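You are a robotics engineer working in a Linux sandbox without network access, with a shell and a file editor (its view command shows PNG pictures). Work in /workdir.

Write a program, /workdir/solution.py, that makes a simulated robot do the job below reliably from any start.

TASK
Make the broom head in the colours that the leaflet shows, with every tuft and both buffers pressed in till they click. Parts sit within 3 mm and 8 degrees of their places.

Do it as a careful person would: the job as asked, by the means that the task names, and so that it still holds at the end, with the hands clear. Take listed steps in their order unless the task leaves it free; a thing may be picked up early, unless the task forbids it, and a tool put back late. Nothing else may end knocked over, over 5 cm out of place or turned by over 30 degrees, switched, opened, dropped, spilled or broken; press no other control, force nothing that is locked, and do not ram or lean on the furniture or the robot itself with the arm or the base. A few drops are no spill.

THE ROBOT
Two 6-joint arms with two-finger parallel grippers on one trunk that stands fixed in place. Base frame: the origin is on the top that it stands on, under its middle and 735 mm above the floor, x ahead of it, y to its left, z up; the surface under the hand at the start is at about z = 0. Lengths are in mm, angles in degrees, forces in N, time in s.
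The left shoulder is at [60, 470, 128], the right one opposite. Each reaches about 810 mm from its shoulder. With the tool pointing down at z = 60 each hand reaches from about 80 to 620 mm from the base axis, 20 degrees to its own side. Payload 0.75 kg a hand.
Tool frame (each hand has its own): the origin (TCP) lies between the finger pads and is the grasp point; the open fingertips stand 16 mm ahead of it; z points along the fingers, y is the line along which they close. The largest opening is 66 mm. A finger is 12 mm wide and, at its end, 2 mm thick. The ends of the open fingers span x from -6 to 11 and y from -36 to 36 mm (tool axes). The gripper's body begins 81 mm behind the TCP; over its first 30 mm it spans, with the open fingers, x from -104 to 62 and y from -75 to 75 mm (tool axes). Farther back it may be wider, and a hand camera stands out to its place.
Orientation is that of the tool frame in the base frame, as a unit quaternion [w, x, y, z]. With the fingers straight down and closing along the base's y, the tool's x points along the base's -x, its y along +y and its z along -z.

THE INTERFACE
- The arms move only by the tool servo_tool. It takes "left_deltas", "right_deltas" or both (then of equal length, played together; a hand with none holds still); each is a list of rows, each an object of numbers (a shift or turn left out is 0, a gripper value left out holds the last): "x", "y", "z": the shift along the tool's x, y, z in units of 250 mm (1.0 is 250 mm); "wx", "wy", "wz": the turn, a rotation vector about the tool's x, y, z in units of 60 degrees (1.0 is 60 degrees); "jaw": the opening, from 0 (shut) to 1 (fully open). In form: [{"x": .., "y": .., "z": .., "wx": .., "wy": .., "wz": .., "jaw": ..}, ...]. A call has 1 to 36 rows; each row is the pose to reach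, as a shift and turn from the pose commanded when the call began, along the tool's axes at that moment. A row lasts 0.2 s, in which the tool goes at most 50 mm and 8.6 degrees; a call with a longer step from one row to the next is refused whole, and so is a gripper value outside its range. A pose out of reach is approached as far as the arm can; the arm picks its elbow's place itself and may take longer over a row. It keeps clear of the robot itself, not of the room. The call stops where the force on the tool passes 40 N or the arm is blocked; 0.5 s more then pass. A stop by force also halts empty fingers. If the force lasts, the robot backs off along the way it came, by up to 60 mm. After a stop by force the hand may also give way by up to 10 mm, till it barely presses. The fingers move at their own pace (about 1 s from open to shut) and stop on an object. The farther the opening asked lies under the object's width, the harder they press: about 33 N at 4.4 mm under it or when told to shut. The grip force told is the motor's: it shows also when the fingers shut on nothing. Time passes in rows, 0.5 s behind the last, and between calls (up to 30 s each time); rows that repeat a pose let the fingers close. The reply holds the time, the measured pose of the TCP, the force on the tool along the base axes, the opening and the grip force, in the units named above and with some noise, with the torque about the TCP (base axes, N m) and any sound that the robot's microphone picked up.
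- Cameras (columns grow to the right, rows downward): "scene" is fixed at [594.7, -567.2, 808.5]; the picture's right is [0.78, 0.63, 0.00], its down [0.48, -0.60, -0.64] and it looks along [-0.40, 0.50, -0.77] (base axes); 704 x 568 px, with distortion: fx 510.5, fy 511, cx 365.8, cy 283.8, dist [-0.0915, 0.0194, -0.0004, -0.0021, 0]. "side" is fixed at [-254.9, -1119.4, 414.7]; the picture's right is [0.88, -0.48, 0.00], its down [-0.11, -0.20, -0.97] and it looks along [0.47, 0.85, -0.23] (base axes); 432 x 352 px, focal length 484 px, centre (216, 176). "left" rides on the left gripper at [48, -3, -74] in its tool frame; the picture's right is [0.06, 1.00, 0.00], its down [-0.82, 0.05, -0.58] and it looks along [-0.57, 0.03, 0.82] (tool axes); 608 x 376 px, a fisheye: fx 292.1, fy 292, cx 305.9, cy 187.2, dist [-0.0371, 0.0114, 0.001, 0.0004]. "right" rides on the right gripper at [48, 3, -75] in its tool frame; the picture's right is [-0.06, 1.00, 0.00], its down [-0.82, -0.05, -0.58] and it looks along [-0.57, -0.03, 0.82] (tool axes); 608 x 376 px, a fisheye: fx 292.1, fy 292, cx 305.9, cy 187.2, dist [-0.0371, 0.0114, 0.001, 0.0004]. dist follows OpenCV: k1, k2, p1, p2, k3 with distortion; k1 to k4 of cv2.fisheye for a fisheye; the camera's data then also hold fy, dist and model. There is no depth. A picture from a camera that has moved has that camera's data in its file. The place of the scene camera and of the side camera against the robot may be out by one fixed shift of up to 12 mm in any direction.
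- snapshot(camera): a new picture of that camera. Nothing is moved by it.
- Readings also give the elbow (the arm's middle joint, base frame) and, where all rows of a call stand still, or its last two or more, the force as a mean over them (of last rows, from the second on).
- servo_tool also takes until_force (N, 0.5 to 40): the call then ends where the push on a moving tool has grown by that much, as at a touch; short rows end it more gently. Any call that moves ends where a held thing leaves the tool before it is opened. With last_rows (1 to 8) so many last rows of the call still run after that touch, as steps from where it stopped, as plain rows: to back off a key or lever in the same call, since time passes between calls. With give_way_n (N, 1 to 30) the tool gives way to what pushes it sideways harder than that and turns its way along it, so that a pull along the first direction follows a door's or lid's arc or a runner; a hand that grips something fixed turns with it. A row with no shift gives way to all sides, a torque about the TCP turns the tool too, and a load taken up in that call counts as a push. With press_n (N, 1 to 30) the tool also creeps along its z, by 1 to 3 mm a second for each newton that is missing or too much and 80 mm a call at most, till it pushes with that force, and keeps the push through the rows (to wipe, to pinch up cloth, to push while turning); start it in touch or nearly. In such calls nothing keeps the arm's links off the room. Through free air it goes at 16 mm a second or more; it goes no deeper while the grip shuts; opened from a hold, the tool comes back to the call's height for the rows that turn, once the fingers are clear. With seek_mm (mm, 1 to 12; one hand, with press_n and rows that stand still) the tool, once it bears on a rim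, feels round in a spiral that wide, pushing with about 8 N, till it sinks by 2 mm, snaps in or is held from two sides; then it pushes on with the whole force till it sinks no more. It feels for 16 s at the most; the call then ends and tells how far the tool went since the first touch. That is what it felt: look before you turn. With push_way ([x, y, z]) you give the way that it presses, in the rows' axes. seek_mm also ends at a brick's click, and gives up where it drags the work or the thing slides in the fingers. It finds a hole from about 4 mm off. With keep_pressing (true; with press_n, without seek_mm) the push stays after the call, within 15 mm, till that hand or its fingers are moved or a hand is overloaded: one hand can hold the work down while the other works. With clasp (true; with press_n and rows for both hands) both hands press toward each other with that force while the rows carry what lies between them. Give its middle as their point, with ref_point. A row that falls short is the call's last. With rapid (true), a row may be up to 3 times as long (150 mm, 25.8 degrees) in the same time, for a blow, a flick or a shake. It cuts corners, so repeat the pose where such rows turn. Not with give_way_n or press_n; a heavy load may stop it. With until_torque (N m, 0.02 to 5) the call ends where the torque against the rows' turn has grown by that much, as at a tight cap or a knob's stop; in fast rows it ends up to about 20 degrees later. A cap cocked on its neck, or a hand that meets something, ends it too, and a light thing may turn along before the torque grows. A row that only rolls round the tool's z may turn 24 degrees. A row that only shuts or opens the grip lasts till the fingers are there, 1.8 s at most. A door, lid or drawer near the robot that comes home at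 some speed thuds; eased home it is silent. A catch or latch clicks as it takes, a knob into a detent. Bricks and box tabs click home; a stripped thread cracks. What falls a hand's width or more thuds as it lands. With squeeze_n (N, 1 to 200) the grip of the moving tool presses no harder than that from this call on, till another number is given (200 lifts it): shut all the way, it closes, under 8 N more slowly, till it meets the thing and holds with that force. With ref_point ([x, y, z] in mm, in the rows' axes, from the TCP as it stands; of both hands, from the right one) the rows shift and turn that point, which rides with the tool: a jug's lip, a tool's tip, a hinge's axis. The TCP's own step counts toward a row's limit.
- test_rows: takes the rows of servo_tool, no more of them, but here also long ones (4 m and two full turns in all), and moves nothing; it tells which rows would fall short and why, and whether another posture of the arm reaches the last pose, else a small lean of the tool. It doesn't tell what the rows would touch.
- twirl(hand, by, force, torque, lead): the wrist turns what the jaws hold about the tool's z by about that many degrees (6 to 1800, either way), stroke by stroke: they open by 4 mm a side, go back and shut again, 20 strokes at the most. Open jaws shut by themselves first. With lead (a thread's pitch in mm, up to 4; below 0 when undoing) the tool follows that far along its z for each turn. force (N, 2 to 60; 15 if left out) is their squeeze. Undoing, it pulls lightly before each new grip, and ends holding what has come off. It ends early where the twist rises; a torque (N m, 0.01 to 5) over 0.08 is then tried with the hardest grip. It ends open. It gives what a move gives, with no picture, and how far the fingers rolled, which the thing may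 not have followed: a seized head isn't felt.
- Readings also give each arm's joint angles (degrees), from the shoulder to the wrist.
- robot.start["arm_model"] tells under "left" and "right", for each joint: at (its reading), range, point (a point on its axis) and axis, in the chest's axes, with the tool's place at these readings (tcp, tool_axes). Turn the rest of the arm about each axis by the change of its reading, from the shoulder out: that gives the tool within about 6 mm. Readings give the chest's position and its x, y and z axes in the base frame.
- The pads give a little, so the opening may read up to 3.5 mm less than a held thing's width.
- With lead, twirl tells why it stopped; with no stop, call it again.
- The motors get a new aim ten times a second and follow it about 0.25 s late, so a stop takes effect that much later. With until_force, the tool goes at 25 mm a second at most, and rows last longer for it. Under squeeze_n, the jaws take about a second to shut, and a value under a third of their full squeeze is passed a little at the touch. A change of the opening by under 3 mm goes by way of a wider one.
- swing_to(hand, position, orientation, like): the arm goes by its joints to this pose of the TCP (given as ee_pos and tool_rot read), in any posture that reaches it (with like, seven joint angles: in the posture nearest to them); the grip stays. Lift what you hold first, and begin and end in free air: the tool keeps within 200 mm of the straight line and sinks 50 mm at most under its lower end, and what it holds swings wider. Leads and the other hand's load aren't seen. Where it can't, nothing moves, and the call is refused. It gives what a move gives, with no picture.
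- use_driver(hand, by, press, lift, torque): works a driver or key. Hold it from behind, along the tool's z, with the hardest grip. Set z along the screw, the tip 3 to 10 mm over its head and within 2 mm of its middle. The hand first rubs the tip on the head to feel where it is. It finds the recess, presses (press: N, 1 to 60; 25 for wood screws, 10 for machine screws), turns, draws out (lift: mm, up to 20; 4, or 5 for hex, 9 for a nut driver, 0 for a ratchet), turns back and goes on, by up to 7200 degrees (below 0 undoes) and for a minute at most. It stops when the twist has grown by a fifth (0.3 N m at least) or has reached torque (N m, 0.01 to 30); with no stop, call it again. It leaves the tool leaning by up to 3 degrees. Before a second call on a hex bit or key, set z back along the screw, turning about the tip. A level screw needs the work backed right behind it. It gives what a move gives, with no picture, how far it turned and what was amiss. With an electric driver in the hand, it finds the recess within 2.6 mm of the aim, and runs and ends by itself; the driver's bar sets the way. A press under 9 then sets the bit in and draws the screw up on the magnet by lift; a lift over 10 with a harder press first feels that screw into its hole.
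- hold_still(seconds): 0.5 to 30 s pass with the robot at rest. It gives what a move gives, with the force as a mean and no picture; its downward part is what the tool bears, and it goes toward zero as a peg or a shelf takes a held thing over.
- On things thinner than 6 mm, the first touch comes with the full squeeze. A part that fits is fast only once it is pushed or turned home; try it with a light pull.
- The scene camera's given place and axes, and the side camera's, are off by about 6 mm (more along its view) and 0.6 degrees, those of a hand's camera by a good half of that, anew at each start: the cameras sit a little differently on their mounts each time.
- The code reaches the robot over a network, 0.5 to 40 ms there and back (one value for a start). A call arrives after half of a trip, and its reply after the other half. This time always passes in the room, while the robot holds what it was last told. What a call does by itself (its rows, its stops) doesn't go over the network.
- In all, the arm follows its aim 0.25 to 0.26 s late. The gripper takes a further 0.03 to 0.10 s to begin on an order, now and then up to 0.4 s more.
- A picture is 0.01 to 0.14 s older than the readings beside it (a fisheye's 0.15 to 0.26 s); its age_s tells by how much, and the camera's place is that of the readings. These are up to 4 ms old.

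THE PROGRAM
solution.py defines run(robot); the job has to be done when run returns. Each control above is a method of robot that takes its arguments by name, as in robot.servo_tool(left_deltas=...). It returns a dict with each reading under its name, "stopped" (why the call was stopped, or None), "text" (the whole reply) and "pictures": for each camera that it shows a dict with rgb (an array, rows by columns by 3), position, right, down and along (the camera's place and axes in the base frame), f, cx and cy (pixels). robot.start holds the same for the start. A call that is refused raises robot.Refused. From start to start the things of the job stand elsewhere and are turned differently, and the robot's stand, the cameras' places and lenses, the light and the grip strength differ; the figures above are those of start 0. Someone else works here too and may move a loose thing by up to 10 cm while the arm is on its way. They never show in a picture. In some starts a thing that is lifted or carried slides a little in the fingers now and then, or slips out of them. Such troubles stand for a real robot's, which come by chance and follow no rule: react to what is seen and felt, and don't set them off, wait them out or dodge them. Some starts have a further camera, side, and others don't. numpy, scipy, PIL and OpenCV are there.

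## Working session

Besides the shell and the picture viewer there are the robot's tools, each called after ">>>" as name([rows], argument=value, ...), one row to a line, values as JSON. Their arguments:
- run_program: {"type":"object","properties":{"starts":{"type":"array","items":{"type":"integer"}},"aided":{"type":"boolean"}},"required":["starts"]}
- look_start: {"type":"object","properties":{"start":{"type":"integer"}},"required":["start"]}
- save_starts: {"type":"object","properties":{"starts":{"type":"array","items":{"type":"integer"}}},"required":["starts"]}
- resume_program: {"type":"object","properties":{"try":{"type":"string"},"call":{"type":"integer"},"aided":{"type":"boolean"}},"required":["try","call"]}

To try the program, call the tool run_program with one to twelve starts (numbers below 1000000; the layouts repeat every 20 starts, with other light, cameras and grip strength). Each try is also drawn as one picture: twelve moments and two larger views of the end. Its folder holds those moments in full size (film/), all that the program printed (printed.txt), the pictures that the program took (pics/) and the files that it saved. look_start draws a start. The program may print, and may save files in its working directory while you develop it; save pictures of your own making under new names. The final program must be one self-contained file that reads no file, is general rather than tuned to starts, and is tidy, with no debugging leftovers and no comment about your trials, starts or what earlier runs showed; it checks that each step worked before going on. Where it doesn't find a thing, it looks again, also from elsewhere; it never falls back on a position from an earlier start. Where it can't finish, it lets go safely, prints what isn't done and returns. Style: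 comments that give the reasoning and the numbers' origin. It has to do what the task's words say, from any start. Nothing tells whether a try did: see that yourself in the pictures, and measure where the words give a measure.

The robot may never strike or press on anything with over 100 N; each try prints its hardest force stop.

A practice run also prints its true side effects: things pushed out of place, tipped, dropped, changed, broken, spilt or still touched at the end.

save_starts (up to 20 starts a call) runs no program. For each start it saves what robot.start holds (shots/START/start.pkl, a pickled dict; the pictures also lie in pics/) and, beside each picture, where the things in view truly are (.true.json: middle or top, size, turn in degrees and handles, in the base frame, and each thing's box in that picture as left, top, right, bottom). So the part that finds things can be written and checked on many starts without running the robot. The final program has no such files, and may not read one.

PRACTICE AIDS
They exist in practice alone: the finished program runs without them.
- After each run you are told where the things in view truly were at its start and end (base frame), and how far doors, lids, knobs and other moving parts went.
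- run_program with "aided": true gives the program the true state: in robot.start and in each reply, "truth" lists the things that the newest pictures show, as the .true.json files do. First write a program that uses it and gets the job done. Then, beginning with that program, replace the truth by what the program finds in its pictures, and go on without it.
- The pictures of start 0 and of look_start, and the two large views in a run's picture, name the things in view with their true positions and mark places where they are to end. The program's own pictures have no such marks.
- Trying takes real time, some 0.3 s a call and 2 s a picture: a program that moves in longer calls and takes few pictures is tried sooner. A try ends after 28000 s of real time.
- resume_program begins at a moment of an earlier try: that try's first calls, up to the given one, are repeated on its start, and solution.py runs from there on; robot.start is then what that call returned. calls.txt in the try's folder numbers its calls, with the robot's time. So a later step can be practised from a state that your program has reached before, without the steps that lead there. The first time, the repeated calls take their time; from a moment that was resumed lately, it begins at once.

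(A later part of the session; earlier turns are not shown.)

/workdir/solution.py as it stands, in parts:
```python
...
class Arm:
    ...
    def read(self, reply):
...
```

```bash
cd /workdir && cat src/e_find.py
```

```text
class Bench:
    """The things that stay put. BOXES are in the stock's frame: (x, y) of the middle, half sizes, top."""

    BOXES = np.array([(82.5, 0, 167.5, 400, MAT_Z), (125, 230, 50, 115, RACK_Z), (125, -230, 50, 115, RACK_Z),
                      (0, 0, 52, 122, STEP_Z), (0, 0, 30, 190, STEP_Z), (0, 0, 38, 175, STEP_Z),
                      (0, 0, 38, 140, STOCK_Z)])
    SHEET, SHEET_SLOPE = (420, 297), 60     # the leaflet is an A3 sheet on a sloping stand

    def __init__(self, stock, arms):
        self.stock, self.arms, self.sheet, self.parts = stock, arms, None, []

    def among(self, parts):
        """The bench with these parts on it, for another one to rest on."""
        bench = copy.copy(self)
        bench.parts = list(parts)
        return bench

    @property
    def seats(self):
        """Where the tip of a peg rests in each hole: the stock's 14, then the racks', which go through."""
        racks = [np.c_[RACK_HOLES + rack, np.full(7, MAT_Z - STOCK_Z)] for rack in self.BOXES[1:3, :2]]
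        return self.stock.at(np.concatenate([np.c_[STOCK_HOLES, np.full(14, -HOLE_DEPTH)]] + racks))

    def height(self, points, margin=0.0):
        """The top of what lies under these points; the table is at 0."""
        local = self.stock.local(points)
        top = np.zeros(local.shape[:-1])
        for x, y, half_x, half_y, z in self.BOXES:
            over = (np.abs(local[..., 0] - x) < half_x + margin) & (np.abs(local[..., 1] - y) < half_y + margin)
            top = np.where(over, np.maximum(top, z), top)
        return top

    def clearances(self, kind, feet, axes):
        """For poses of a part: how far it is from the bench and the parts on it, at several places along it."""
        if kind == "buffer":        # round the rim of its lower face
            side = np.cross(axes, [0.01, 0, 1])
            side /= np.linalg.norm(side, axis=1, keepdims=True)
            rim = ring(8)[:, :2] @ np.stack([side, np.cross(side, axes)], axis=1) * (BUFFER_R - 2)
            points, radii = (feet + (axes[:, 2:] < 0) * BUFFER_HEIGHT * axes)[:, None] + rim, 0
        else:
            points, radii = feet[:, None] + SECTIONS[:, :1] * axes[:, None], SECTIONS[:, 1]
        gaps = points[..., 2] - radii * np.hypot(axes[:, :1], axes[:, 1:2]) - self.height(points, -2)
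        middle = points.mean(axis=(0, 1))
        for part in self.parts:
            if math.dist(part.middle[:2], middle[:2]) < 100:
                gaps = np.minimum(gaps, part.distance(points) - radii)
        return gaps

    def unrest(self, kind, feet, axes):
        """A cost for poses that sink into the bench or are not borne on both sides of their middle.

        It grows slowly, as a part may also lean on something that is not known.
        """
        gaps = self.clearances(kind, feet, axes)
        halves = (gaps, gaps) if kind == "buffer" else (gaps[:, :6], gaps[:, 4:])
        return sum(0.03 * np.log1p((half.min(axis=1) / 2.5) ** 2) for half in halves)

    def laid_down(self, middles, headings):
        """(feet, axes) of tufts over these points that point these ways and lie as low as they can."""
        level = np.c_[np.cos(headings), np.sin(headings), 0 * headings]
        along = SECTIONS[:, 0] - TUFT_LENGTH / 2
        least = self.height(middles[:, None] + along[:, None] * level[:, None]) + SECTIONS[:, 1]
        slopes = np.arange(-0.6, 0.61, 0.04)
        # What has to be low is its centre of weight, 5 mm from the middle toward the head.
        heights = (least[:, None] - slopes[:, None] * (along - 5)).max(axis=2)
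        rise = slopes[heights.argmin(axis=1)][:, None]
        axes = level * np.sqrt(1 - rise ** 2) + rise * UP
        return np.c_[middles[:, :2], heights.min(axis=1) - 5 * rise[:, 0]] - TUFT_LENGTH / 2 * axes, axes

    def distance_to_uprights(self, points):
        """From points to the leaflet on its stand, the arms' feet and the camera post; below 0 inside."""
        corner, axes = self.sheet
        along, up, out = np.moveaxis((points - corner) @ axes, -1, 0)
        gaps = [np.maximum(np.maximum(out, np.abs(along) - self.SHEET[0] / 2), np.maximum(-up, up - self.SHEET[1]))]
        for centre, radius, top in [((0, 0), 50, 900)] + [(arm.shoulder[:2], 105, 90) for arm in self.arms]:
            gaps.append(np.maximum(np.linalg.norm(points[..., :2] - centre, axis=-1) - radius, points[..., 2] - top))
        return np.min(gaps, axis=0)

    def interpret(self, view):
        """Give a view its evidence: for each of KINDS a picture, 0 to 255, of what looks like it.

        Colours are ratios to the board's colour, which takes out light, exposure and cast. Typical logs
        (lightness, red-green, green-blue): cream (0, .04, .07), golden (-.6, .36, .72), dark (-1.6, .33,
        .27), rubber (-1.35, 0, -.08), stock (-.2, .25, .32), rack (-.85, .4, .25). Cream is so near the
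        board's colour that the grain of the bristles has to be there too.
        """
        points = self.stock.at(level_grid(np.arange(-75, 245, 12), np.arange(-390, 391, 12), MAT_Z - STOCK_Z))
        bare = points[(self.height(points, 12) == MAT_Z) & view.shows(points)]
        bare = bare[np.argsort(np.linalg.norm(bare - view.eye, axis=1))[:300]]
        if len(bare) >= 20:
            view.arm.board_colour = np.median(view.sample(view.rgb, bare), axis=0)
        view.board_colour = view.arm.board_colour
        colour = view.rgb / view.board_colour
        r, g, b = np.log(smooth(colour, 1) + 0.02).transpose(2, 0, 1)
        light, red, yellow = (r + g + b) / 3, r - g, g - b
        grey = np.log(colour.mean(axis=2) + 0.1)
        grain = smooth(np.abs(smooth(grey, 0.7) - smooth(grey, 1.8)), 2)
        cream = (ramp(red + yellow, 0.02, 0.07) * ramp(red + yellow, 0.34, 0.26) * ramp(red, -0.01, 0.015)
                 * ramp(yellow, -0.03, 0.01) * ramp(light, -0.85, -0.55) * ramp(grain, 0.007, 0.014))
        golden = ramp(yellow, 0.42, 0.56) * ramp(red, 0.6, 0.5) * ramp(light, -1.7, -1.4)
        dark = ramp(light, -1.0, -1.3) * ramp(red, 0.12, 0.2) * ramp(red, 0.6, 0.5) * ramp(yellow, 0.62, 0.5)
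        rubber = ramp(light, -0.85, -1.1) * ramp(red, 0.14, 0.08)
        # Thin lines are only mixed colours at edges.
        view.evidence = [(255 * smooth(cv2.morphologyEx(x, cv2.MORPH_OPEN, np.ones((5, 5))), 0.8)).astype(np.uint8)
                         for x in (cream, golden, dark, rubber)]
        return view

    def find_sheet(self, views):
        """Place the leaflet by its light lower edge against the table behind the board, then by its sides."""
        xs, ys = np.arange(252.0, 330), np.arange(-150.0, 151, 6) - self.stock.place[1]
        light = np.log(mosaic(views, self.stock.at(level_grid(xs, ys, 4 - STOCK_Z))).mean(axis=2) + 0.05)
        rise = np.clip(np.nan_to_num(ndimage.gaussian_filter1d(light, 1.5, axis=0, order=1)), -0.1, 0.1)
        columns, slants = np.arange(len(ys)), np.tan(np.radians(np.arange(-8, 8.1, 0.5)))
        rows = np.arange(len(xs))[:, None, None] - slants[:, None] * (ys - ys.mean())
        lines = ndimage.map_coordinates(rise, [rows, columns + 0 * rows], order=1).mean(axis=2)
        i, k = np.unravel_index(lines.argmax(), lines.shape)
        foot = self.stock.at([xs[i], ys.mean(), 4 - STOCK_Z])
        # Its axes: to the right as it is read, up along the slope, and out of the paper.
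        axes = rz(self.stock.place[3] + math.degrees(math.atan(slants[k])) - 90) @ rx(self.SHEET_SLOPE)
        half = self.SHEET[0] // 2
        along = np.arange(-half - 130.0, half + 131, 2)
        light = np.log(mosaic(views, foot + level_grid(along, np.arange(6, 80, 6), 0) @ axes.T).mean(axis=2) + 0.05)
        rise = np.nan_to_num(ndimage.gaussian_filter1d(light, 1.5, axis=0, order=1)).mean(axis=1)
        self.sheet = foot + axes[:, 0] * (along[(rise[:-half] - rise[half:]).argmax()] + half), axes

    def read_leaflet(self, views):
        """The kind of tuft for each of STOCK_HOLES, from the panel "from above"; None if it is not plain.

        The panel is the sheet's lower right one. It draws the stock as a bar of 134 by 29 mm with
        the tufts as dots, 15.1 by 15.8 mm apart, which are told by their colour against the wood.
        """
        foot, axes = self.sheet
        picture = mosaic(views, foot + level_grid(np.arange(35.0, 215), np.arange(25.0, 110), 0) @ axes.T)
        logs = np.nan_to_num(np.log(picture + 0.05)).astype(np.float32)
        bar = np.pad(np.full((134, 29), 1 / (134 * 29)), 6, constant_values=-1 / (146 * 41 - 134 * 29))
        fits = cv2.matchTemplate(-logs[..., 2], bar.astype(np.float32), cv2.TM_CCORR)
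        middle = np.array(np.unravel_index(fits.argmax(), fits.shape)) + (np.array(bar.shape) - 1) / 2
        dots = middle + STOCK_HOLES[:, ::-1] * [-15.1 / 40, 15.8 / 42]
        dot, left, right = (View.at(smooth(logs, 1.0), (dots + [shift, 0])[:, ::-1]) for shift in (0, -7.5, 7.5))
        red, _, blue = (dot - (left + right) / 2).T
        kinds = np.select([(blue > 0.35) & (red > 0), (blue < 0.2) & (red > -0.05), red < -0.25], KINDS[:3], "")
        return kinds.tolist() if fits.max() > 0.5 and all(kinds) else None


def mosaic(views, points):
    """The median colour of the points in the views that show them from near; NaN where none does."""
    colours = np.array([np.where((view.shows(points) & (np.linalg.norm(points - view.eye, axis=-1) < 430))[..., None],
                                 view.sample(view.rgb, points) / view.board_colour, np.nan) for view in views])
    count = np.sum(~np.isnan(colours), axis=0)
    ordered = np.sort(colours, axis=0)      # NaN sorts last
    return sum(np.take_along_axis(ordered, k[None], axis=0)[0] for k in (np.maximum(count - 1, 0) // 2, count // 2)) / 2


def occupancy(views, points):
    """For each kind, 0 to 1: how well the views agree that it fills these points.

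    A view in which a point looks like another part says nothing, as that part may stand in the way.
    """
    votes = np.zeros((5, len(points)), np.float32)
    for view in views:
        weight = ramp(np.linalg.norm(points - view.eye, axis=1), 450, 300)
        near = np.flatnonzero(weight)
        if len(near):
            pixels = view.project(points[near])
            weight = weight[near] * view.shows(points[near], pixels)
            looks = np.array([view.at(layer, pixels) for layer in view.evidence]) / 255
            votes[:, near] += weight * np.vstack([looks, np.clip(1 - looks.sum(axis=0), 0, 1)])
    return votes[:4] / (votes[:4] + 1.5 * votes[4] + 0.6)


def colours(view, points):
    """For each kind, 0 to 1: how much these points look like it in this view."""
    return {kind: view.sample(layer, points).mean() / 255 for kind, layer in zip(KINDS, view.evidence)}


def views_of(views, part, most=7):
    """The nearest views that show most of the part."""
    points = part.at(np.linspace(0, part.length, 5))
    shown = [view for view in views if view.shows(points).mean() > 0.55]
    return sorted(shown, key=lambda view: np.linalg.norm(view.eye - points[2]))[:most]


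def without(view, parts):
    """A copy of the view that is blind behind these parts and on their outlines, which must prove no other part."""
    reach = view.clear.copy()
    for part in parts:
        side = unit(np.cross(part.axis, [1, 0.1, 0.01]))
        spokes = ring(12)[:, :2] @ [side, np.cross(side, part.axis)]
        rings = np.array([part.at(h) + part.radius(h) * spokes for h in np.linspace(0, part.length, 7)])
        if np.all((rings - view.eye) @ view.axes[:, 2] > 0):
            pixels = view.project(rings).round().astype(np.int32)
            depths = np.linalg.norm(rings.mean(axis=1) - view.eye, axis=1)
            own = np.full_like(reach, 255)
            for k in np.argsort(-depths[1:]):
                depth = min(depths[k:k + 2].min() / view.DEPTH_STEP, 255)
                cv2.fillConvexPoly(own, cv2.convexHull(pixels[k:k + 2].reshape(-1, 2)), int(depth))
            width = int(4 * view.focal[0] / depths[3]) + 1      # 4 mm
            cv2.polylines(own, [cv2.convexHull(pixels.reshape(-1, 2)), pixels[-1]], True, 0, width)
            reach = np.minimum(reach, own)
    view = copy.copy(view)
    view.clear = reach
    return view


def fit_lying(views, bench, kind, spot):
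    """Some fits (match, part) of a part that lies or leans near spot."""
    n = np.arange(400)
    z = 1 - 1.4 * (n + 0.5) / len(n)        # a spiral of directions, down to 24 degrees under the level
    ways = np.c_[np.sqrt(1 - z * z) * np.cos(2.4 * n), np.sqrt(1 - z * z) * np.sin(2.4 * n), z]
    if kind == "buffer":
        ways = ways[z > -0.1][::2]
        families = [(spot - ways * BUFFER_HEIGHT / 2, ways)]
    else:
        # Either its bristles pass through the spot, at any slope, or it lies on the bench near there.
        heights, places, headings = np.arange(28, 74, 9), spot + square(32, 4), np.radians(np.arange(0, 360, 10))
        axes = np.tile(ways, (len(heights), 1))
        families = [(spot - axes * np.repeat(heights, len(ways))[:, None], axes),
                    bench.laid_down(np.repeat(places, len(headings), axis=0), np.tile(headings, len(places)))]
    starts = []
    for feet, axes in families:
        unrest = bench.unrest(kind, feet, axes)
        if kind != "buffer":
            along = 6, 28, 39, 51, 63, 74       # the peg and the bristles
            sign = np.mean([occupancy(views, feet + h * axes)[KINDS.index(kind)] for h in along], axis=0)
            best = np.argsort(unrest - sign)[:250]
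            feet, axes, unrest = feet[best], axes[best], unrest[best]
        scores = match(views, kind, feet, axes, 2.0) - unrest
        starts += zip(scores, feet, axes)
    starts.sort(key=first, reverse=True)
    # Which end is the head shows only in the details, so the best poses that differ are all refined.
    tried = []
    for _, foot, axis in starts:
        if len(tried) < 3 and all(math.dist(foot, other) > 14 for other in tried):
            tried.append(foot)
            part = Part(kind, foot, axis)
            yield fit_free(views, part, bench), part


def fit_seated(views, bench, kind):
    """Fits (match, part) of tufts that stand in the stock, where their neighbours hide most of them.

    The rim of an empty hole matches by up to 0.7, a tuft in it by 0.9 or more.
    """
    for seat in bench.seats[:len(STOCK_HOLES)] if kind != "buffer" else ():
        part = Part(kind, seat)
        shown = views_of(views, part)
        if shown and (quality := fit_upright(shown, part, 3)) > 0.8 and math.dist(part.foot, seat) < 4:
            yield quality, part


class Search:
    """Finds loose parts in a set of views: the occupancy proposes poses, and their outlines decide."""

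    PITCH, ORIGIN = 5.0, np.array([110.0, -570.0, 5.0])     # the grid covers the board and a hand's width round it

    def __init__(self, views, bench, known):
        self.views, self.bench, self.known = views, bench, list(known)
        self.grid = self.ORIGIN + self.PITCH * np.moveaxis(np.indices((104, 229, 24)), 0, -1)
        self.free = (self.grid[..., 2] > bench.height(self.grid, 3) + 1) & (bench.distance_to_uprights(self.grid) > 6)
        self.volume = np.zeros((4,) + self.free.shape, np.float32)

    def weigh(self):
        self.volume[:, self.free] = occupancy(self.views, self.grid[self.free])
        for part in self.known:
            self.erase(part)

    def filled(self, kind, points):
        cells = np.moveaxis((points - self.ORIGIN) / self.PITCH, -1, 0)
        return ndimage.map_coordinates(self.volume[KINDS.index(kind)], cells, order=1)

    def fill(self, part):
        """How well the part's kind fills it; 0 if another kind does better, as outlines are alike in all tufts."""
        fills = {kind: self.filled(kind, part.at(np.linspace(0.4, 0.9, 6) * part.length)).mean() for kind in KINDS}
        return fills[part.kind] * (max(fills, key=fills.get) == part.kind)

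    def erase(self, part):
        middle = ((part.middle - self.ORIGIN) / self.PITCH).astype(int)
        near = tuple(slice(max(0, k - 14), k + 15) for k in middle)
        self.volume[(slice(None),) + near] *= part.distance(self.grid[near]) > 6

    def upright(self, kind):
        """Parts that stand on what is under them, or in a hole there."""
        floor = self.grid[:, :, 0] * [1, 1, 0]
        floor[..., 2] = self.bench.height(floor)
        if kind == "buffer":        # a black disc with none around it
            r = self.PITCH * np.hypot(*np.mgrid[-6:7, -6:7])
            disc, around = r < 15, (r > 24) & (r < 32)
            signs = ndimage.convolve(self.filled(kind, floor + 11 * UP), disc / disc.sum() - around / around.sum())
        else:
            signs = smooth(np.mean([self.filled(kind, floor + h * UP) for h in range(30, 67, 9)], axis=0), 0.7)
        for place in peaks(signs, 7, 0.3)[:12]:
            x, y, z = floor[place]
            heights = {z, float(self.bench.height(floor[place], 6)), float(self.bench.height(floor[place], -6))}
            if kind != "buffer":
                heights |= {seat[2] for seat in self.bench.seats if math.dist(seat[:2], (x, y)) < 8}
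            parts = [Part(kind, (x, y, z)) for z in heights]
            views = views_of(self.views, parts[0])
            if len(views) >= 2:
                yield max(((fit_upright(views, part), part) for part in parts), key=first)

    def tilted(self, kind, most):
        """Parts at any angle through the densest spots that are left."""
        for cell in peaks(ndimage.gaussian_filter(self.volume[KINDS.index(kind)], 1.0), 7, 0.25)[:most]:
            views = views_of(self.views, Part("buffer", self.grid[cell]))
            if len(views) >= 2:
                yield from fit_lying(views, self.bench.among(self.known), kind, self.grid[cell])

    def parts(self, wanted, least):
        """The parts that match by least or more, the best first, and as many of each kind as wanted at the most."""
        wanted, doubtful, before = dict(wanted), [], len(self.known)

        def candidates(find):
            return [found for kind in KINDS if wanted[kind] for found in find(kind)]

        def take(found, limit, fill=0.2):
            for quality, part in sorted(found, key=first, reverse=True):
                if quality > limit(part) and self.fill(part) > fill and wanted[part.kind] > 0:
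                    wanted[part.kind] -= 1
                    self.known.append(part)
                    self.erase(part)
                else:
                    doubtful.append((quality, part))

        self.weigh()
        # A buffer that leans on an edge still matches a level one by 0.85.
        take(candidates(self.upright), lambda part: 0.65 if part.is_tuft else 0.9)
        if any(wanted.values()):
            self.views = [without(view, self.known) for view in self.views]
            self.weigh()
            take(candidates(lambda kind: fit_seated(self.views, self.bench, kind)), lambda part: least, 0.1)
            take(doubtful + candidates(lambda kind: self.tilted(kind, 4 + 2 * wanted[kind])), lambda part: least)
        return self.known[before:]


def peaks(values, width, least):
    """Indices of the local maxima above least, highest first."""
    found = np.argwhere((values == ndimage.maximum_filter(values, width)) & (values > least))
    return sorted(map(tuple, found), key=lambda index: -values[index])
```

```bash
cd /workdir && cat src/f_plan.py; cat src/dbg.py; cat s2.sh; ./mk.sh src/dbg.py cfg.py && python -c "import ast;ast.parse(open('solution.py').read())" && wc -l solution.py
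```

```text
# Heights of the TCP: fingertips clear a set tuft (102 high) at OVER, and so does a held tuft at CARRY.
OVER, CARRY = 140.0, 190.0
TCP, FINGERTIPS = np.zeros(3), np.array([4.5, 0, 16])       # in the tool's frame
ROLLS = np.array([rz(roll) for roll in range(0, 360, 15)])


@lru_cache
def hand_points(opening):
    """Points on the fingers, as the hand's camera shows them, and on the body, as the robot's description bounds it."""
    z = np.arange(16.0, -81, -6)
    low, high, thick = (np.interp(-z, (-16, 0, 20, 45, 62), sizes)
                        for sizes in ((-1, -6, -10, -17, -22), (10, 12, 17, 26, 32), (2, 6, 10, 16, 26)))
    fingers = [np.c_[x, side * (opening / 2 + y), z] for x in (low, (low + high) / 2, high)
               for y in (0 * z, thick) for side in (-1, 1)]

    def box(*spans):
        grid = np.stack(np.meshgrid(*[np.linspace(a, b, round((b - a) / 17) + 1) for a, b in spans]), -1).reshape(-1, 3)
        return grid[np.any((grid == grid.min(axis=0)) | (grid == grid.max(axis=0)), axis=1)]

    palm, camera = box((-104, 62), (-75, 75), (-111, -81)), box((34, 62), (-17, 17), (-81, -64))
    wrist = box((-45, 45), (-45, 45), (-240, -111))
    return np.concatenate(fingers), np.concatenate([palm, camera, wrist])


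class Grasp:
    """A way to hold a part: its axis leans against the fingers, foot toward the camera, and a point on it is at pad."""

    def __init__(self, kind, lean, pad, h, spare=7):
        axis = -ry(lean)[:, 2]
        self.held, self.lean, self.by_tips = Part(kind, pad - h * axis, axis), lean, pad[2] > 0
        widest = h + 9 / max(0.1, abs(axis[0]))      # a cone is held where it leaves the pads
        self.width = 2 * self.held.radius(widest)
        self.opening = self.width + 2 * spare
        self.risk = (pad[2] - 8) * 0.7 + abs(h - 0.6 * self.held.length) / 20       # of a shallow or lopsided hold

    @staticmethod
    def usual(kind):
        """Some lean lets the camera see the foot; more gives reach; much takes up what lies, by the fingertips."""
        if kind == "buffer":
            return [Grasp(kind, lean, (4, 0, 10), 10.5) for lean in (8, 18, 28, 45)]
        return ([Grasp(kind, lean, (2.5, 0, 0), 70) for lean in (14, 22, 29, 35)]
                + [Grasp(kind, lean, (4, 0, 7), 62) for lean in (35, 42, 48, 68, 90, -90)])

    @staticmethod
    def makeshift(kind):
        """For what has fallen into a corner: anywhere along it, at any lean, and by less of the fingertips."""
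        return [Grasp(kind, lean, (4, 0, z), h, spare) for lean in range(-110, 111, 20) for z in (8, 12)
                for h in ((8,) if kind == "buffer" else (18, 32, 46, 60, 72)) for spare in (2.5, 5)]


def letting_go(part):
    """The opening that leaves 3 mm on each side."""
    return 2 * part.radius(part.length) + 6


def alike(a, b, shift, spin):
    """Whether two poses differ by less than this shift and this turn."""
    return math.dist(a[0], b[0]) < shift and np.linalg.norm(rotvec(a[1].T @ b[1])) < spin


def aligned(held, place, axes):
    """The pose nearest to this attitude that has the held part at place."""
    axes = shortest_turn(axes @ held.axis, place.axis) @ axes
    return place.foot - axes @ held.foot, axes


# One leg of a part's way: where the tool takes it up, and where it is to go (None: anywhere in the open).
Move = namedtuple("Move", "cost part arm grasp pose place", defaults=[None] * 5)


class Planner:
    """Chooses hand, grasp and attitude so that the hand keeps clear of everything, and the next move of a part."""

    def __init__(self, bench, arms):
        self.bench, self.arms = bench, arms
        self.shunned = []       # poses at which a grasp has failed

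    def crowding(self, p, axes, opening, others, slack=0.0):
        """A cost for the hand's way straight down to this pose; infinite if it cuts a margin by more than slack."""
        fingers, body = (p + points @ axes.T for points in hand_points(opening))
        beside_board = np.abs(self.bench.stock.local(body)[:, 1]) > 400     # other work, up to 45 mm high, lies there
        floor = np.maximum(self.bench.height(body, 10), 45 * beside_board)
        gaps = [(fingers[:, 2] - self.bench.height(fingers, 2)).min() * 4, (body[:, 2] - floor).min() - 4]
        points = np.concatenate([fingers, body])
        gaps.append(self.bench.distance_to_uprights(points).min() - 8)
        low = points[points[:, 2] < 125]
        for other in others:
            near = low[np.linalg.norm(low - other.middle, axis=1) < 100]
            if len(near) and min(gaps) >= -slack:
                gaps.append(other.distance(near + np.arange(0, 81, 16)[:, None, None] * UP).min() - 2)
        return np.inf if min(gaps) < -slack else np.sum(6 * np.exp(-np.array(gaps) / 4))

    @staticmethod
    def poses(arm, held, place, tilt=55, slant=20):
        """(cost, pose) for each turn of the hand about the part's axis that has the held part at place.

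        The fingers point down within tilt degrees, and the line between them is level within slant.
        """
        frame = rz(heading(place.axis)) @ ry(math.degrees(math.acos(np.clip(place.axis[2], -1, 1))))
        upright = shortest_turn(DOWN @ held.axis, UP) @ DOWN
        turns = frame @ ROLLS @ upright
        steep = -turns[:, 2, 2] > math.cos(math.radians(tilt))
        level = np.abs(turns[:, 2, 1]) < math.sin(math.radians(slant))
        for axes in turns[steep & level]:
            p = place.foot - axes @ held.foot
            strain = arm.strain(p, axes)
            if (strain < 1 and arm.strain(np.r_[p[:2], OVER], axes) < 1
                    and arm.strain(*arm.within_reach(np.r_[p[:2], CARRY], axes)) < 1.05):
                yield 2 * strain ** 4 + 5 * abs(axes[2, 1]), (p, axes)

    def roomiest(self, poses, opening, others, slack=0.0, to_beat=np.inf):
        """The (cost, pose) that is best when its crowding counts too."""
        best = np.inf, None
        for cost, pose in sorted(poses, key=first):
            if cost < min(best[0], to_beat):
                best = min(best, (cost + self.crowding(*pose, opening, others, slack), pose), key=first)
        return best

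    def untried(self, poses):
        return [(cost, pose) for cost, pose in poses if not any(alike(pose, other, 6, 20) for other in self.shunned)]

    def pose_to_take(self, arm, grasp, part, others):
        return self.roomiest(self.untried(self.poses(arm, grasp.held, part)), grasp.opening, others)

    def pose_to_leave(self, arm, held, place, others):
        return self.roomiest(self.poses(arm, held, place), letting_go(held), others)

    def makeshift(self, part, others, arms, limit=np.inf):
        """The best move that takes up a part anyhow, if it costs less than limit; the fingers may brush past things."""
        best = Move(limit)
        for grasp in Grasp.makeshift(part.kind):
            for arm in arms:
                poses = self.untried(self.poses(arm, grasp.held, part, 45, 45))
                cost, pose = self.roomiest(poses, grasp.opening, others + [part], 2.0, best.cost - grasp.risk)
                best = min(best, Move(cost + grasp.risk, part, arm, grasp, pose), key=first)
        return best if best.pose else None

    def way_out(self, part, pose, opening, others):
        """How to draw a gripped part 70 mm out from between others: straight up unless along itself is freer."""
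        h, reach = np.linspace(0, part.length, 9), np.arange(10, 71, 10)[:, None, None]

        def hand_passes(way):
            return all(self.crowding(pose[0] + d * way, pose[1], opening, others, 2.0) < np.inf for d in (35, 70))

        def room(way):      # brushing past by 2 mm is as good as any room
            return min([(other.distance(part.at(h) + reach * way) - part.radius(h)).min() for other in others] + [-2])

        lengthwise = [unit(np.r_[way[:2], max(way[2], 0.1)]) for way in (part.axis, -part.axis) if way[2] > -0.3]
        return 70 * max([UP, *filter(hand_passes, lengthwise)], key=room)

    def is_hole(self, place):
        return place.foot[2] < self.bench.height(place.foot) - 5

    @staticmethod
    def is_free(place, others):
        """No other part is at this place or over it."""
        h = np.linspace(0, place.length, 9)
        column = place.at(h) + np.arange(0, 81, 10)[:, None, None] * UP
        return all((other.distance(column) - place.radius(h)).min() > 3 for other in others)

    def spots(self):
        """Places on the bare board, well away from the arms' feet."""
        xs, ys = (-40, 0, 35, 95, 135, 175, 212), (-350, -305, -255, -75, -38, 0, 38, 75, 255, 305, 350)
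        spots = self.bench.stock.at(level_grid(xs, ys, MAT_Z - STOCK_Z))
        return spots[(self.bench.height(spots, 30) == MAT_Z) & (self.bench.distance_to_uprights(spots) > 60)]

    def stands(self, kind):
        """Where a part may wait between two grasps: a tuft in a rack or lying on the board, a buffer on the board."""
        if kind == "buffer":
            return [Part(kind, spot) for spot in self.spots()]
        axes = [rz(yaw) @ unit([HEAD_TO, 0, HEAD_R - PEG_R]) for yaw in range(0, 360, 45)]
        # It is let go 4 mm up, which keeps the fingertips off the board.
        lying = [Part(kind, spot + (PEG_R + 4) * UP - TUFT_LENGTH / 2 * axis * [1, 1, 0], axis)
                 for spot in self.spots() for axis in axes]
        return ([Part(kind, seat) for seat in self.bench.seats[len(STOCK_HOLES):]]
                + [part for part in lying if np.all(self.bench.height(part.at([0, 40, 80]), 14) == MAT_Z)])

    def open_stand(self, arm, held, others):
        """The place on the board with most room where a held part can be left: lying, upright, or else as it hangs."""
        hangs = DOWN @ held.axis
        lift = max(0, -hangs[2]) * held.length + math.hypot(*hangs[:2]) * held.radius(held.length)
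        stands = [(0, stand) for stand in self.stands(held.kind) if not stand.upright]
        for spot in self.spots():
            stands += [(0, Part(held.kind, spot)), (10, Part(held.kind, spot + lift * UP, hangs))]

        def cost(stand):
            ends = stand.at([0, stand.length])
            room = min(70, self.bench.distance_to_uprights(ends).min() / 2,
                       *(other.distance(ends).min() for other in others))
            walls = sum(np.any(self.bench.height(ends + reach * ring(8)[:, None]) != MAT_Z) for reach in (20, 35, 50))
            return self.pose_to_leave(arm, held, stand, others)[0] - room / 5 + 2 * walls

        return min(((extra + cost(stand), stand) for extra, stand in stands), key=first)[1]

    def next_move(self, part, goals, others, relays=0):
        """The first leg of the part's best way to a goal by that many stands, found backward; None if there is none."""
        grasps = Grasp.usual(part.kind)

        @lru_cache(None)
        def way(arm, grasp, place, leaving):
            if place.is_tuft and not (place.upright or grasp.by_tips):
                return np.inf, None
            if not leaving:
                return self.pose_to_take(arm, grasp, place, others)
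            # The more a part leans in the hand, the less sure is its foot's place. A rack's holes forgive that.
            if place.upright and place.foot[2] > MAT_Z + 5 and abs(grasp.lean) > 35:
                return np.inf, None
            return self.pose_to_leave(arm, grasp.held, place, others)

        def best_leg(start, ends):
            best = Move(np.inf)
            for grasp in grasps:
                for arm in self.arms:
                    cost = abs(grasp.lean) / 10 + grasp.by_tips
                    if ends and cost + ends[0][0] < best.cost:
                        picking, pose = way(arm, grasp, start, False)
                        for rest, end in ends:
                            total = cost + picking + rest + math.dist(start.foot, end.foot) / 200
                            if total < best.cost:
                                total += way(arm, grasp, end, True)[0]
                                best = min(best, Move(total, start, arm, grasp, pose, end), key=first)
            return best

        ends = [(0, goal) for goal in goals if self.is_free(goal, others)]
        stands = [stand for stand in self.stands(part.kind) if relays and self.is_free(stand, others)]
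        for _ in range(relays):
            ends = sorted([(best_leg(stand, ends).cost, stand) for stand in stands], key=first)
            ends = [end for end in ends if end[0] < np.inf]
        move = best_leg(part, ends)
        return move if move.pose else None

    def move_aside(self, part, others):
        stands = [stand for stand in self.stands(part.kind) if math.dist(stand.middle, part.middle) > 100]
        return self.next_move(part, stands, others) or self.makeshift(part, others, self.arms)




import pickle, time, traceback, builtins
class Spy:
    """dev only: records calls"""
    def __init__(s,robot): s._r=robot; s.start=robot.start; s.Refused=robot.Refused; s.log=[('start',{},s.cp(robot.start))]; s.truth=robot.start.get('truth'); s.t=0
    def cp(s,r):
        d={k:v for k,v in r.items() if k!='pictures'}; d['pictures']={c:{a:b for a,b in p.items() if a!='rgb'} for c,p in r.get('pictures',{}).items()}; return d
    def __getattr__(s,n):
        f=getattr(s._r,n)
        def g(**k):
            r=f(**k); s.log.append((n,k,s.cp(r))); s.truth=r.get('truth',s.truth); s.t=r.get('time_s',s.t)
            extra={a:b for a,b in r.items() if not a.startswith(('left','right','chest')) and a not in('text','pictures','truth','time_s','taken','head pan, tilt','stops so far') and b}
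            if extra: say('   reply',n,extra)
            return r
        return g
SPY=None; _F=None; KEEP=[]; JOB=None
def fmt(x):
    if isinstance(x,np.ndarray): return np.round(x,2 if np.abs(x).max(initial=0)<=1 else 1).tolist()
    if isinstance(x,(float,np.floating)): return round(float(x),2)
    if isinstance(x,Part): return '%s%s%s'%(x.kind,fmt(x.foot),'' if x.axis[2]==1 else fmt(x.axis))
    if isinstance(x,Arm): return x.name
    return x
def say(*a):
    global _F
    if _F is None: _F=open('say.txt','w')
    builtins.print('%d %.0fs'%(len(SPY.log)-1,SPY.t),*map(fmt,a),file=_F,flush=True)
def print(*a): say('PRINT',*a); builtins.print(len(SPY.log)-1,*a)
def keep(tag,**k): KEEP.append((len(SPY.log)-1,tag,k))
def T3(p): return (p.kind,p.foot.copy(),p.axis.copy())
def wrap(owner,name,before=None,after=None):
    f=owner[name] if isinstance(owner,dict) else getattr(owner,name)
    def g(*a,**k):
        if before: before(*a,**k)
        r=f(*a,**k)
        if after: after(r,*a,**k)
        return r
    if isinstance(owner,dict): owner[name]=g
    else: setattr(owner,name,g)
def state(j): return dict(err=[a.error for a in j.arms],plates=[p.place.copy() for p in j.calibration.plates],sheet=j.bench.sheet,seats=[T3(p) for p in j.seats],placed=[j.seats.index(p) for p in j.placed],loose=[T3(p) for p in j.loose],busy=j.busy and j.busy.name,held=j.held and T3(j.held),board=[a.board_colour for a in j.arms])
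def restore(j,S):
    for a,e,b in zip(j.arms,S['err'],S['board']): a.error=e; a.board_colour=b
    j.calibration.stock=Plate(STOCK_HOLES,S['plates'][0]); j.bench=Bench(j.calibration.stock,j.arms); j.bench.sheet=S['sheet']; j.planner=Planner(j.bench,j.arms)
    j.seats=[Part(*p) for p in S['seats']]; j.placed=[j.seats[i] for i in S['placed']]; j.loose=[Part(*p) for p in S['loose']]
    j.busy={a.name:a for a in j.arms}.get(S['busy']); j.held=S['held'] and Part(*S['held'])
    for a in j.arms: a.swing(*a.pose)
def near_truth(p):
    c=p.at(p.length/2); T=[t for t in SPY.truth or [] if p.kind in t['name']]
    if not T: return ''
    t=min(T,key=lambda t:math.dist(c,t['centre'])); return 'truth-%s tilt %s'%(fmt(np.array(t['centre'])-c),t['tilt'])
G=globals(); PICK=[0]; PRE=[None]; TRY=[0]; GOAL=[None]; CFG=dict(inject=None,resume=None); RNG=np.random.default_rng(1)
wrap(Job,'take_stock',after=lambda r,j,l:(say('STOCK',j.missing(),*[p for p in j.loose if not p.upright]),keep('stock',**state(j))))
wrap(Job,'moves',before=lambda j,k:keep('state',**state(j)))
wrap(Job,'step',before=lambda j,m:say('PICK',m.arm,m.part,'L',str(m.grasp.lean)+('' if m.place else 'M%.0f'%m.cost),'q',m.arm.aim(*m.pose).round()))
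wrap(Job,'pick',before=lambda j,m:m.place or say('  makeshift',m.cost,m.grasp.held,'open',m.grasp.opening,m.grasp.width,m.pose[0],m.pose[1][:,2],m.pose[1][:,1]),after=lambda r,j,m:say('  gap',m.arm.gap,j.held))
wrap(Job,'lay',before=lambda j,a,p,d=0:say(' PUT',p,'lay%d'%d))
wrap(Job,'put',before=lambda j,a,p:(say(' PUT',p,'seat' if p in j.seats else 'rack'),TRY.__setitem__(0,0)))
wrap(Job,'poke',before=lambda j,a,p,s,ax:say('POKE',a,s))
QS=[]
wrap(G,'fit_upright',after=lambda r,*a:QS.append(r)); wrap(G,'fit_free',after=lambda r,*a:QS.append(r))
_insp=Job.inspect
def _inspect(j,a,p,ax):
    QS.clear()
    try: _insp(j,a,p,ax)
    finally: say('  look',max(QS,default=0.),p,near_truth(p),np.array(QS)); keep('look',part=T3(p),q=max(QS,default=0))
Job.inspect=_inspect
wrap(Job,'look_over',after=lambda r,j:(say('OVER',len(j.placed)),keep('over',**state(j))))
_travel=Job.travel
def _chaos(j,a,p,ax,jaw=None):
    if j.held and CFG.get('drops') and math.dist(a.pose[0][:2],p[:2])>60 and RNG.random()<CFG['rate']:
        CFG['drops']-=1; f=RNG.uniform(.1,1); q=a.pose[0]+f*(p-a.pose[0]); q[2]=p[2]; _travel(j,a,q,ax); a.grip(45); a.grip(0); say('PRINT dev drop',q)
        raise Trouble('dropped')
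    _travel(j,a,p,ax,jaw)
Job.travel=_chaos
wrap(G,'fit_held',before=lambda v,p,s:PRE.__setitem__(0,T3(p)),after=lambda r,v,p,s:(say('  held',r,p.into(*v.tool),'gap',v.gap,'q',v.q.round(),near_truth(p)),keep('held',part=T3(p),prior=PRE[0],q=r)))
wrap(Job,'drift',after=lambda r,*a:say('  drift',r))
_over=Job.bring_over
def _bring(j,a,place):
    ax,goal=_over(j,a,place); TRY[0]+=1
    if CFG['inject'] and TRY[0]==1 and place in j.seats:
        d=rz(RNG.uniform(0,360))[:,0]*RNG.choice(CFG['inject'][not place.is_tuft]); say('  inject',np.linalg.norm(d),d); goal=goal+d
    return ax,goal
Job.bring_over=_bring
_lower=Arm.lower
def _low(a,pt,goal,free=0.0):
    n=len(SPY.log); GOAL[0]=goal; T=[a.where(pt)-goal]; sv=a.servo
    def servo(*x): sv(*x); T.append(a.where(pt)-goal)
    a.servo=servo
    try: r=_lower(a,pt,goal,free)
    finally: del a.servo
    T=np.array(T); cross=T[np.abs(T[:,2]-free).argmin()]
    say('  lower',r,'n',len(T)-1,'start',T[0],'cross',cross,'end',T[-1],'F',a.force); keep('lower',T=T,free=free,arm=a.name,n0=n-1); return r
Arm.lower=_low
wrap(Arm,'push',after=lambda r,a,pt,f:say('    push',float(f),'at',a.where(pt)-GOAL[0],'F',a.force))
wrap(Job,'__init__',after=lambda r,j,robot:G.__setitem__('JOB',j))
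_know=Job.get_to_know_the_bench
def _get(j):
    global RNG
    RNG=np.random.default_rng(int(abs(sum(SPY.start['left_ee_pos']))*10))
    if not SPY.start['time_s']: return _know(j)
    for name,call in CFG['resume']:
        L,K=pickle.load(open(f'/workdir/runs/{name}/log.pkl','rb'))
        if math.dist(L[call][2]['left_ee_pos']+L[call][2]['right_ee_pos'],SPY.start['left_ee_pos']+SPY.start['right_ee_pos'])<2: break
    say('resume',name,call); CFG['one_kind']=name.startswith('019')
    restore(j,[k for i,t,k in K if t in('state','dropped') and i<=call][-1])
Job.get_to_know_the_bench=_get
_moves=Job.moves
def _mv(j,k):
    CFG.setdefault('kind0',k)
    if CFG.get('one_kind') and k!=CFG['kind0']: raise SystemError('kind done')
    return _moves(j,k)
Job.moves=_mv
_run=run
def run(robot):
    global SPY
    SPY=Spy(robot)
    try: _run(SPY)
    except Exception: say(traceback.format_exc()); builtins.print(traceback.format_exc()[-600:])
    finally: pickle.dump((SPY.log,KEEP),open('log.pkl','wb'))
python3 s1.py "$@" | grep -vP '^\d+ [lr] \w+ L(8|14|18|22) look[\d.]+ \|-?[012]\([^)]*\) >seat( h[\d.]+/\d)+( CLICK)? \|-?\d\([^)]*\)( p6| p10| p15| CLICK)*$' | sed "s/the [a-z]* arm was stopped in row [0-9]* ([a-z ]*): the held.\{1,22\}/SLIP/; s/{'stopped[^!]*!/!/; s/part is found that can be brought to a seat/plan/g; s/part is no longer where it was/gone/g" | cut -c1-230
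1878 solution.py
```

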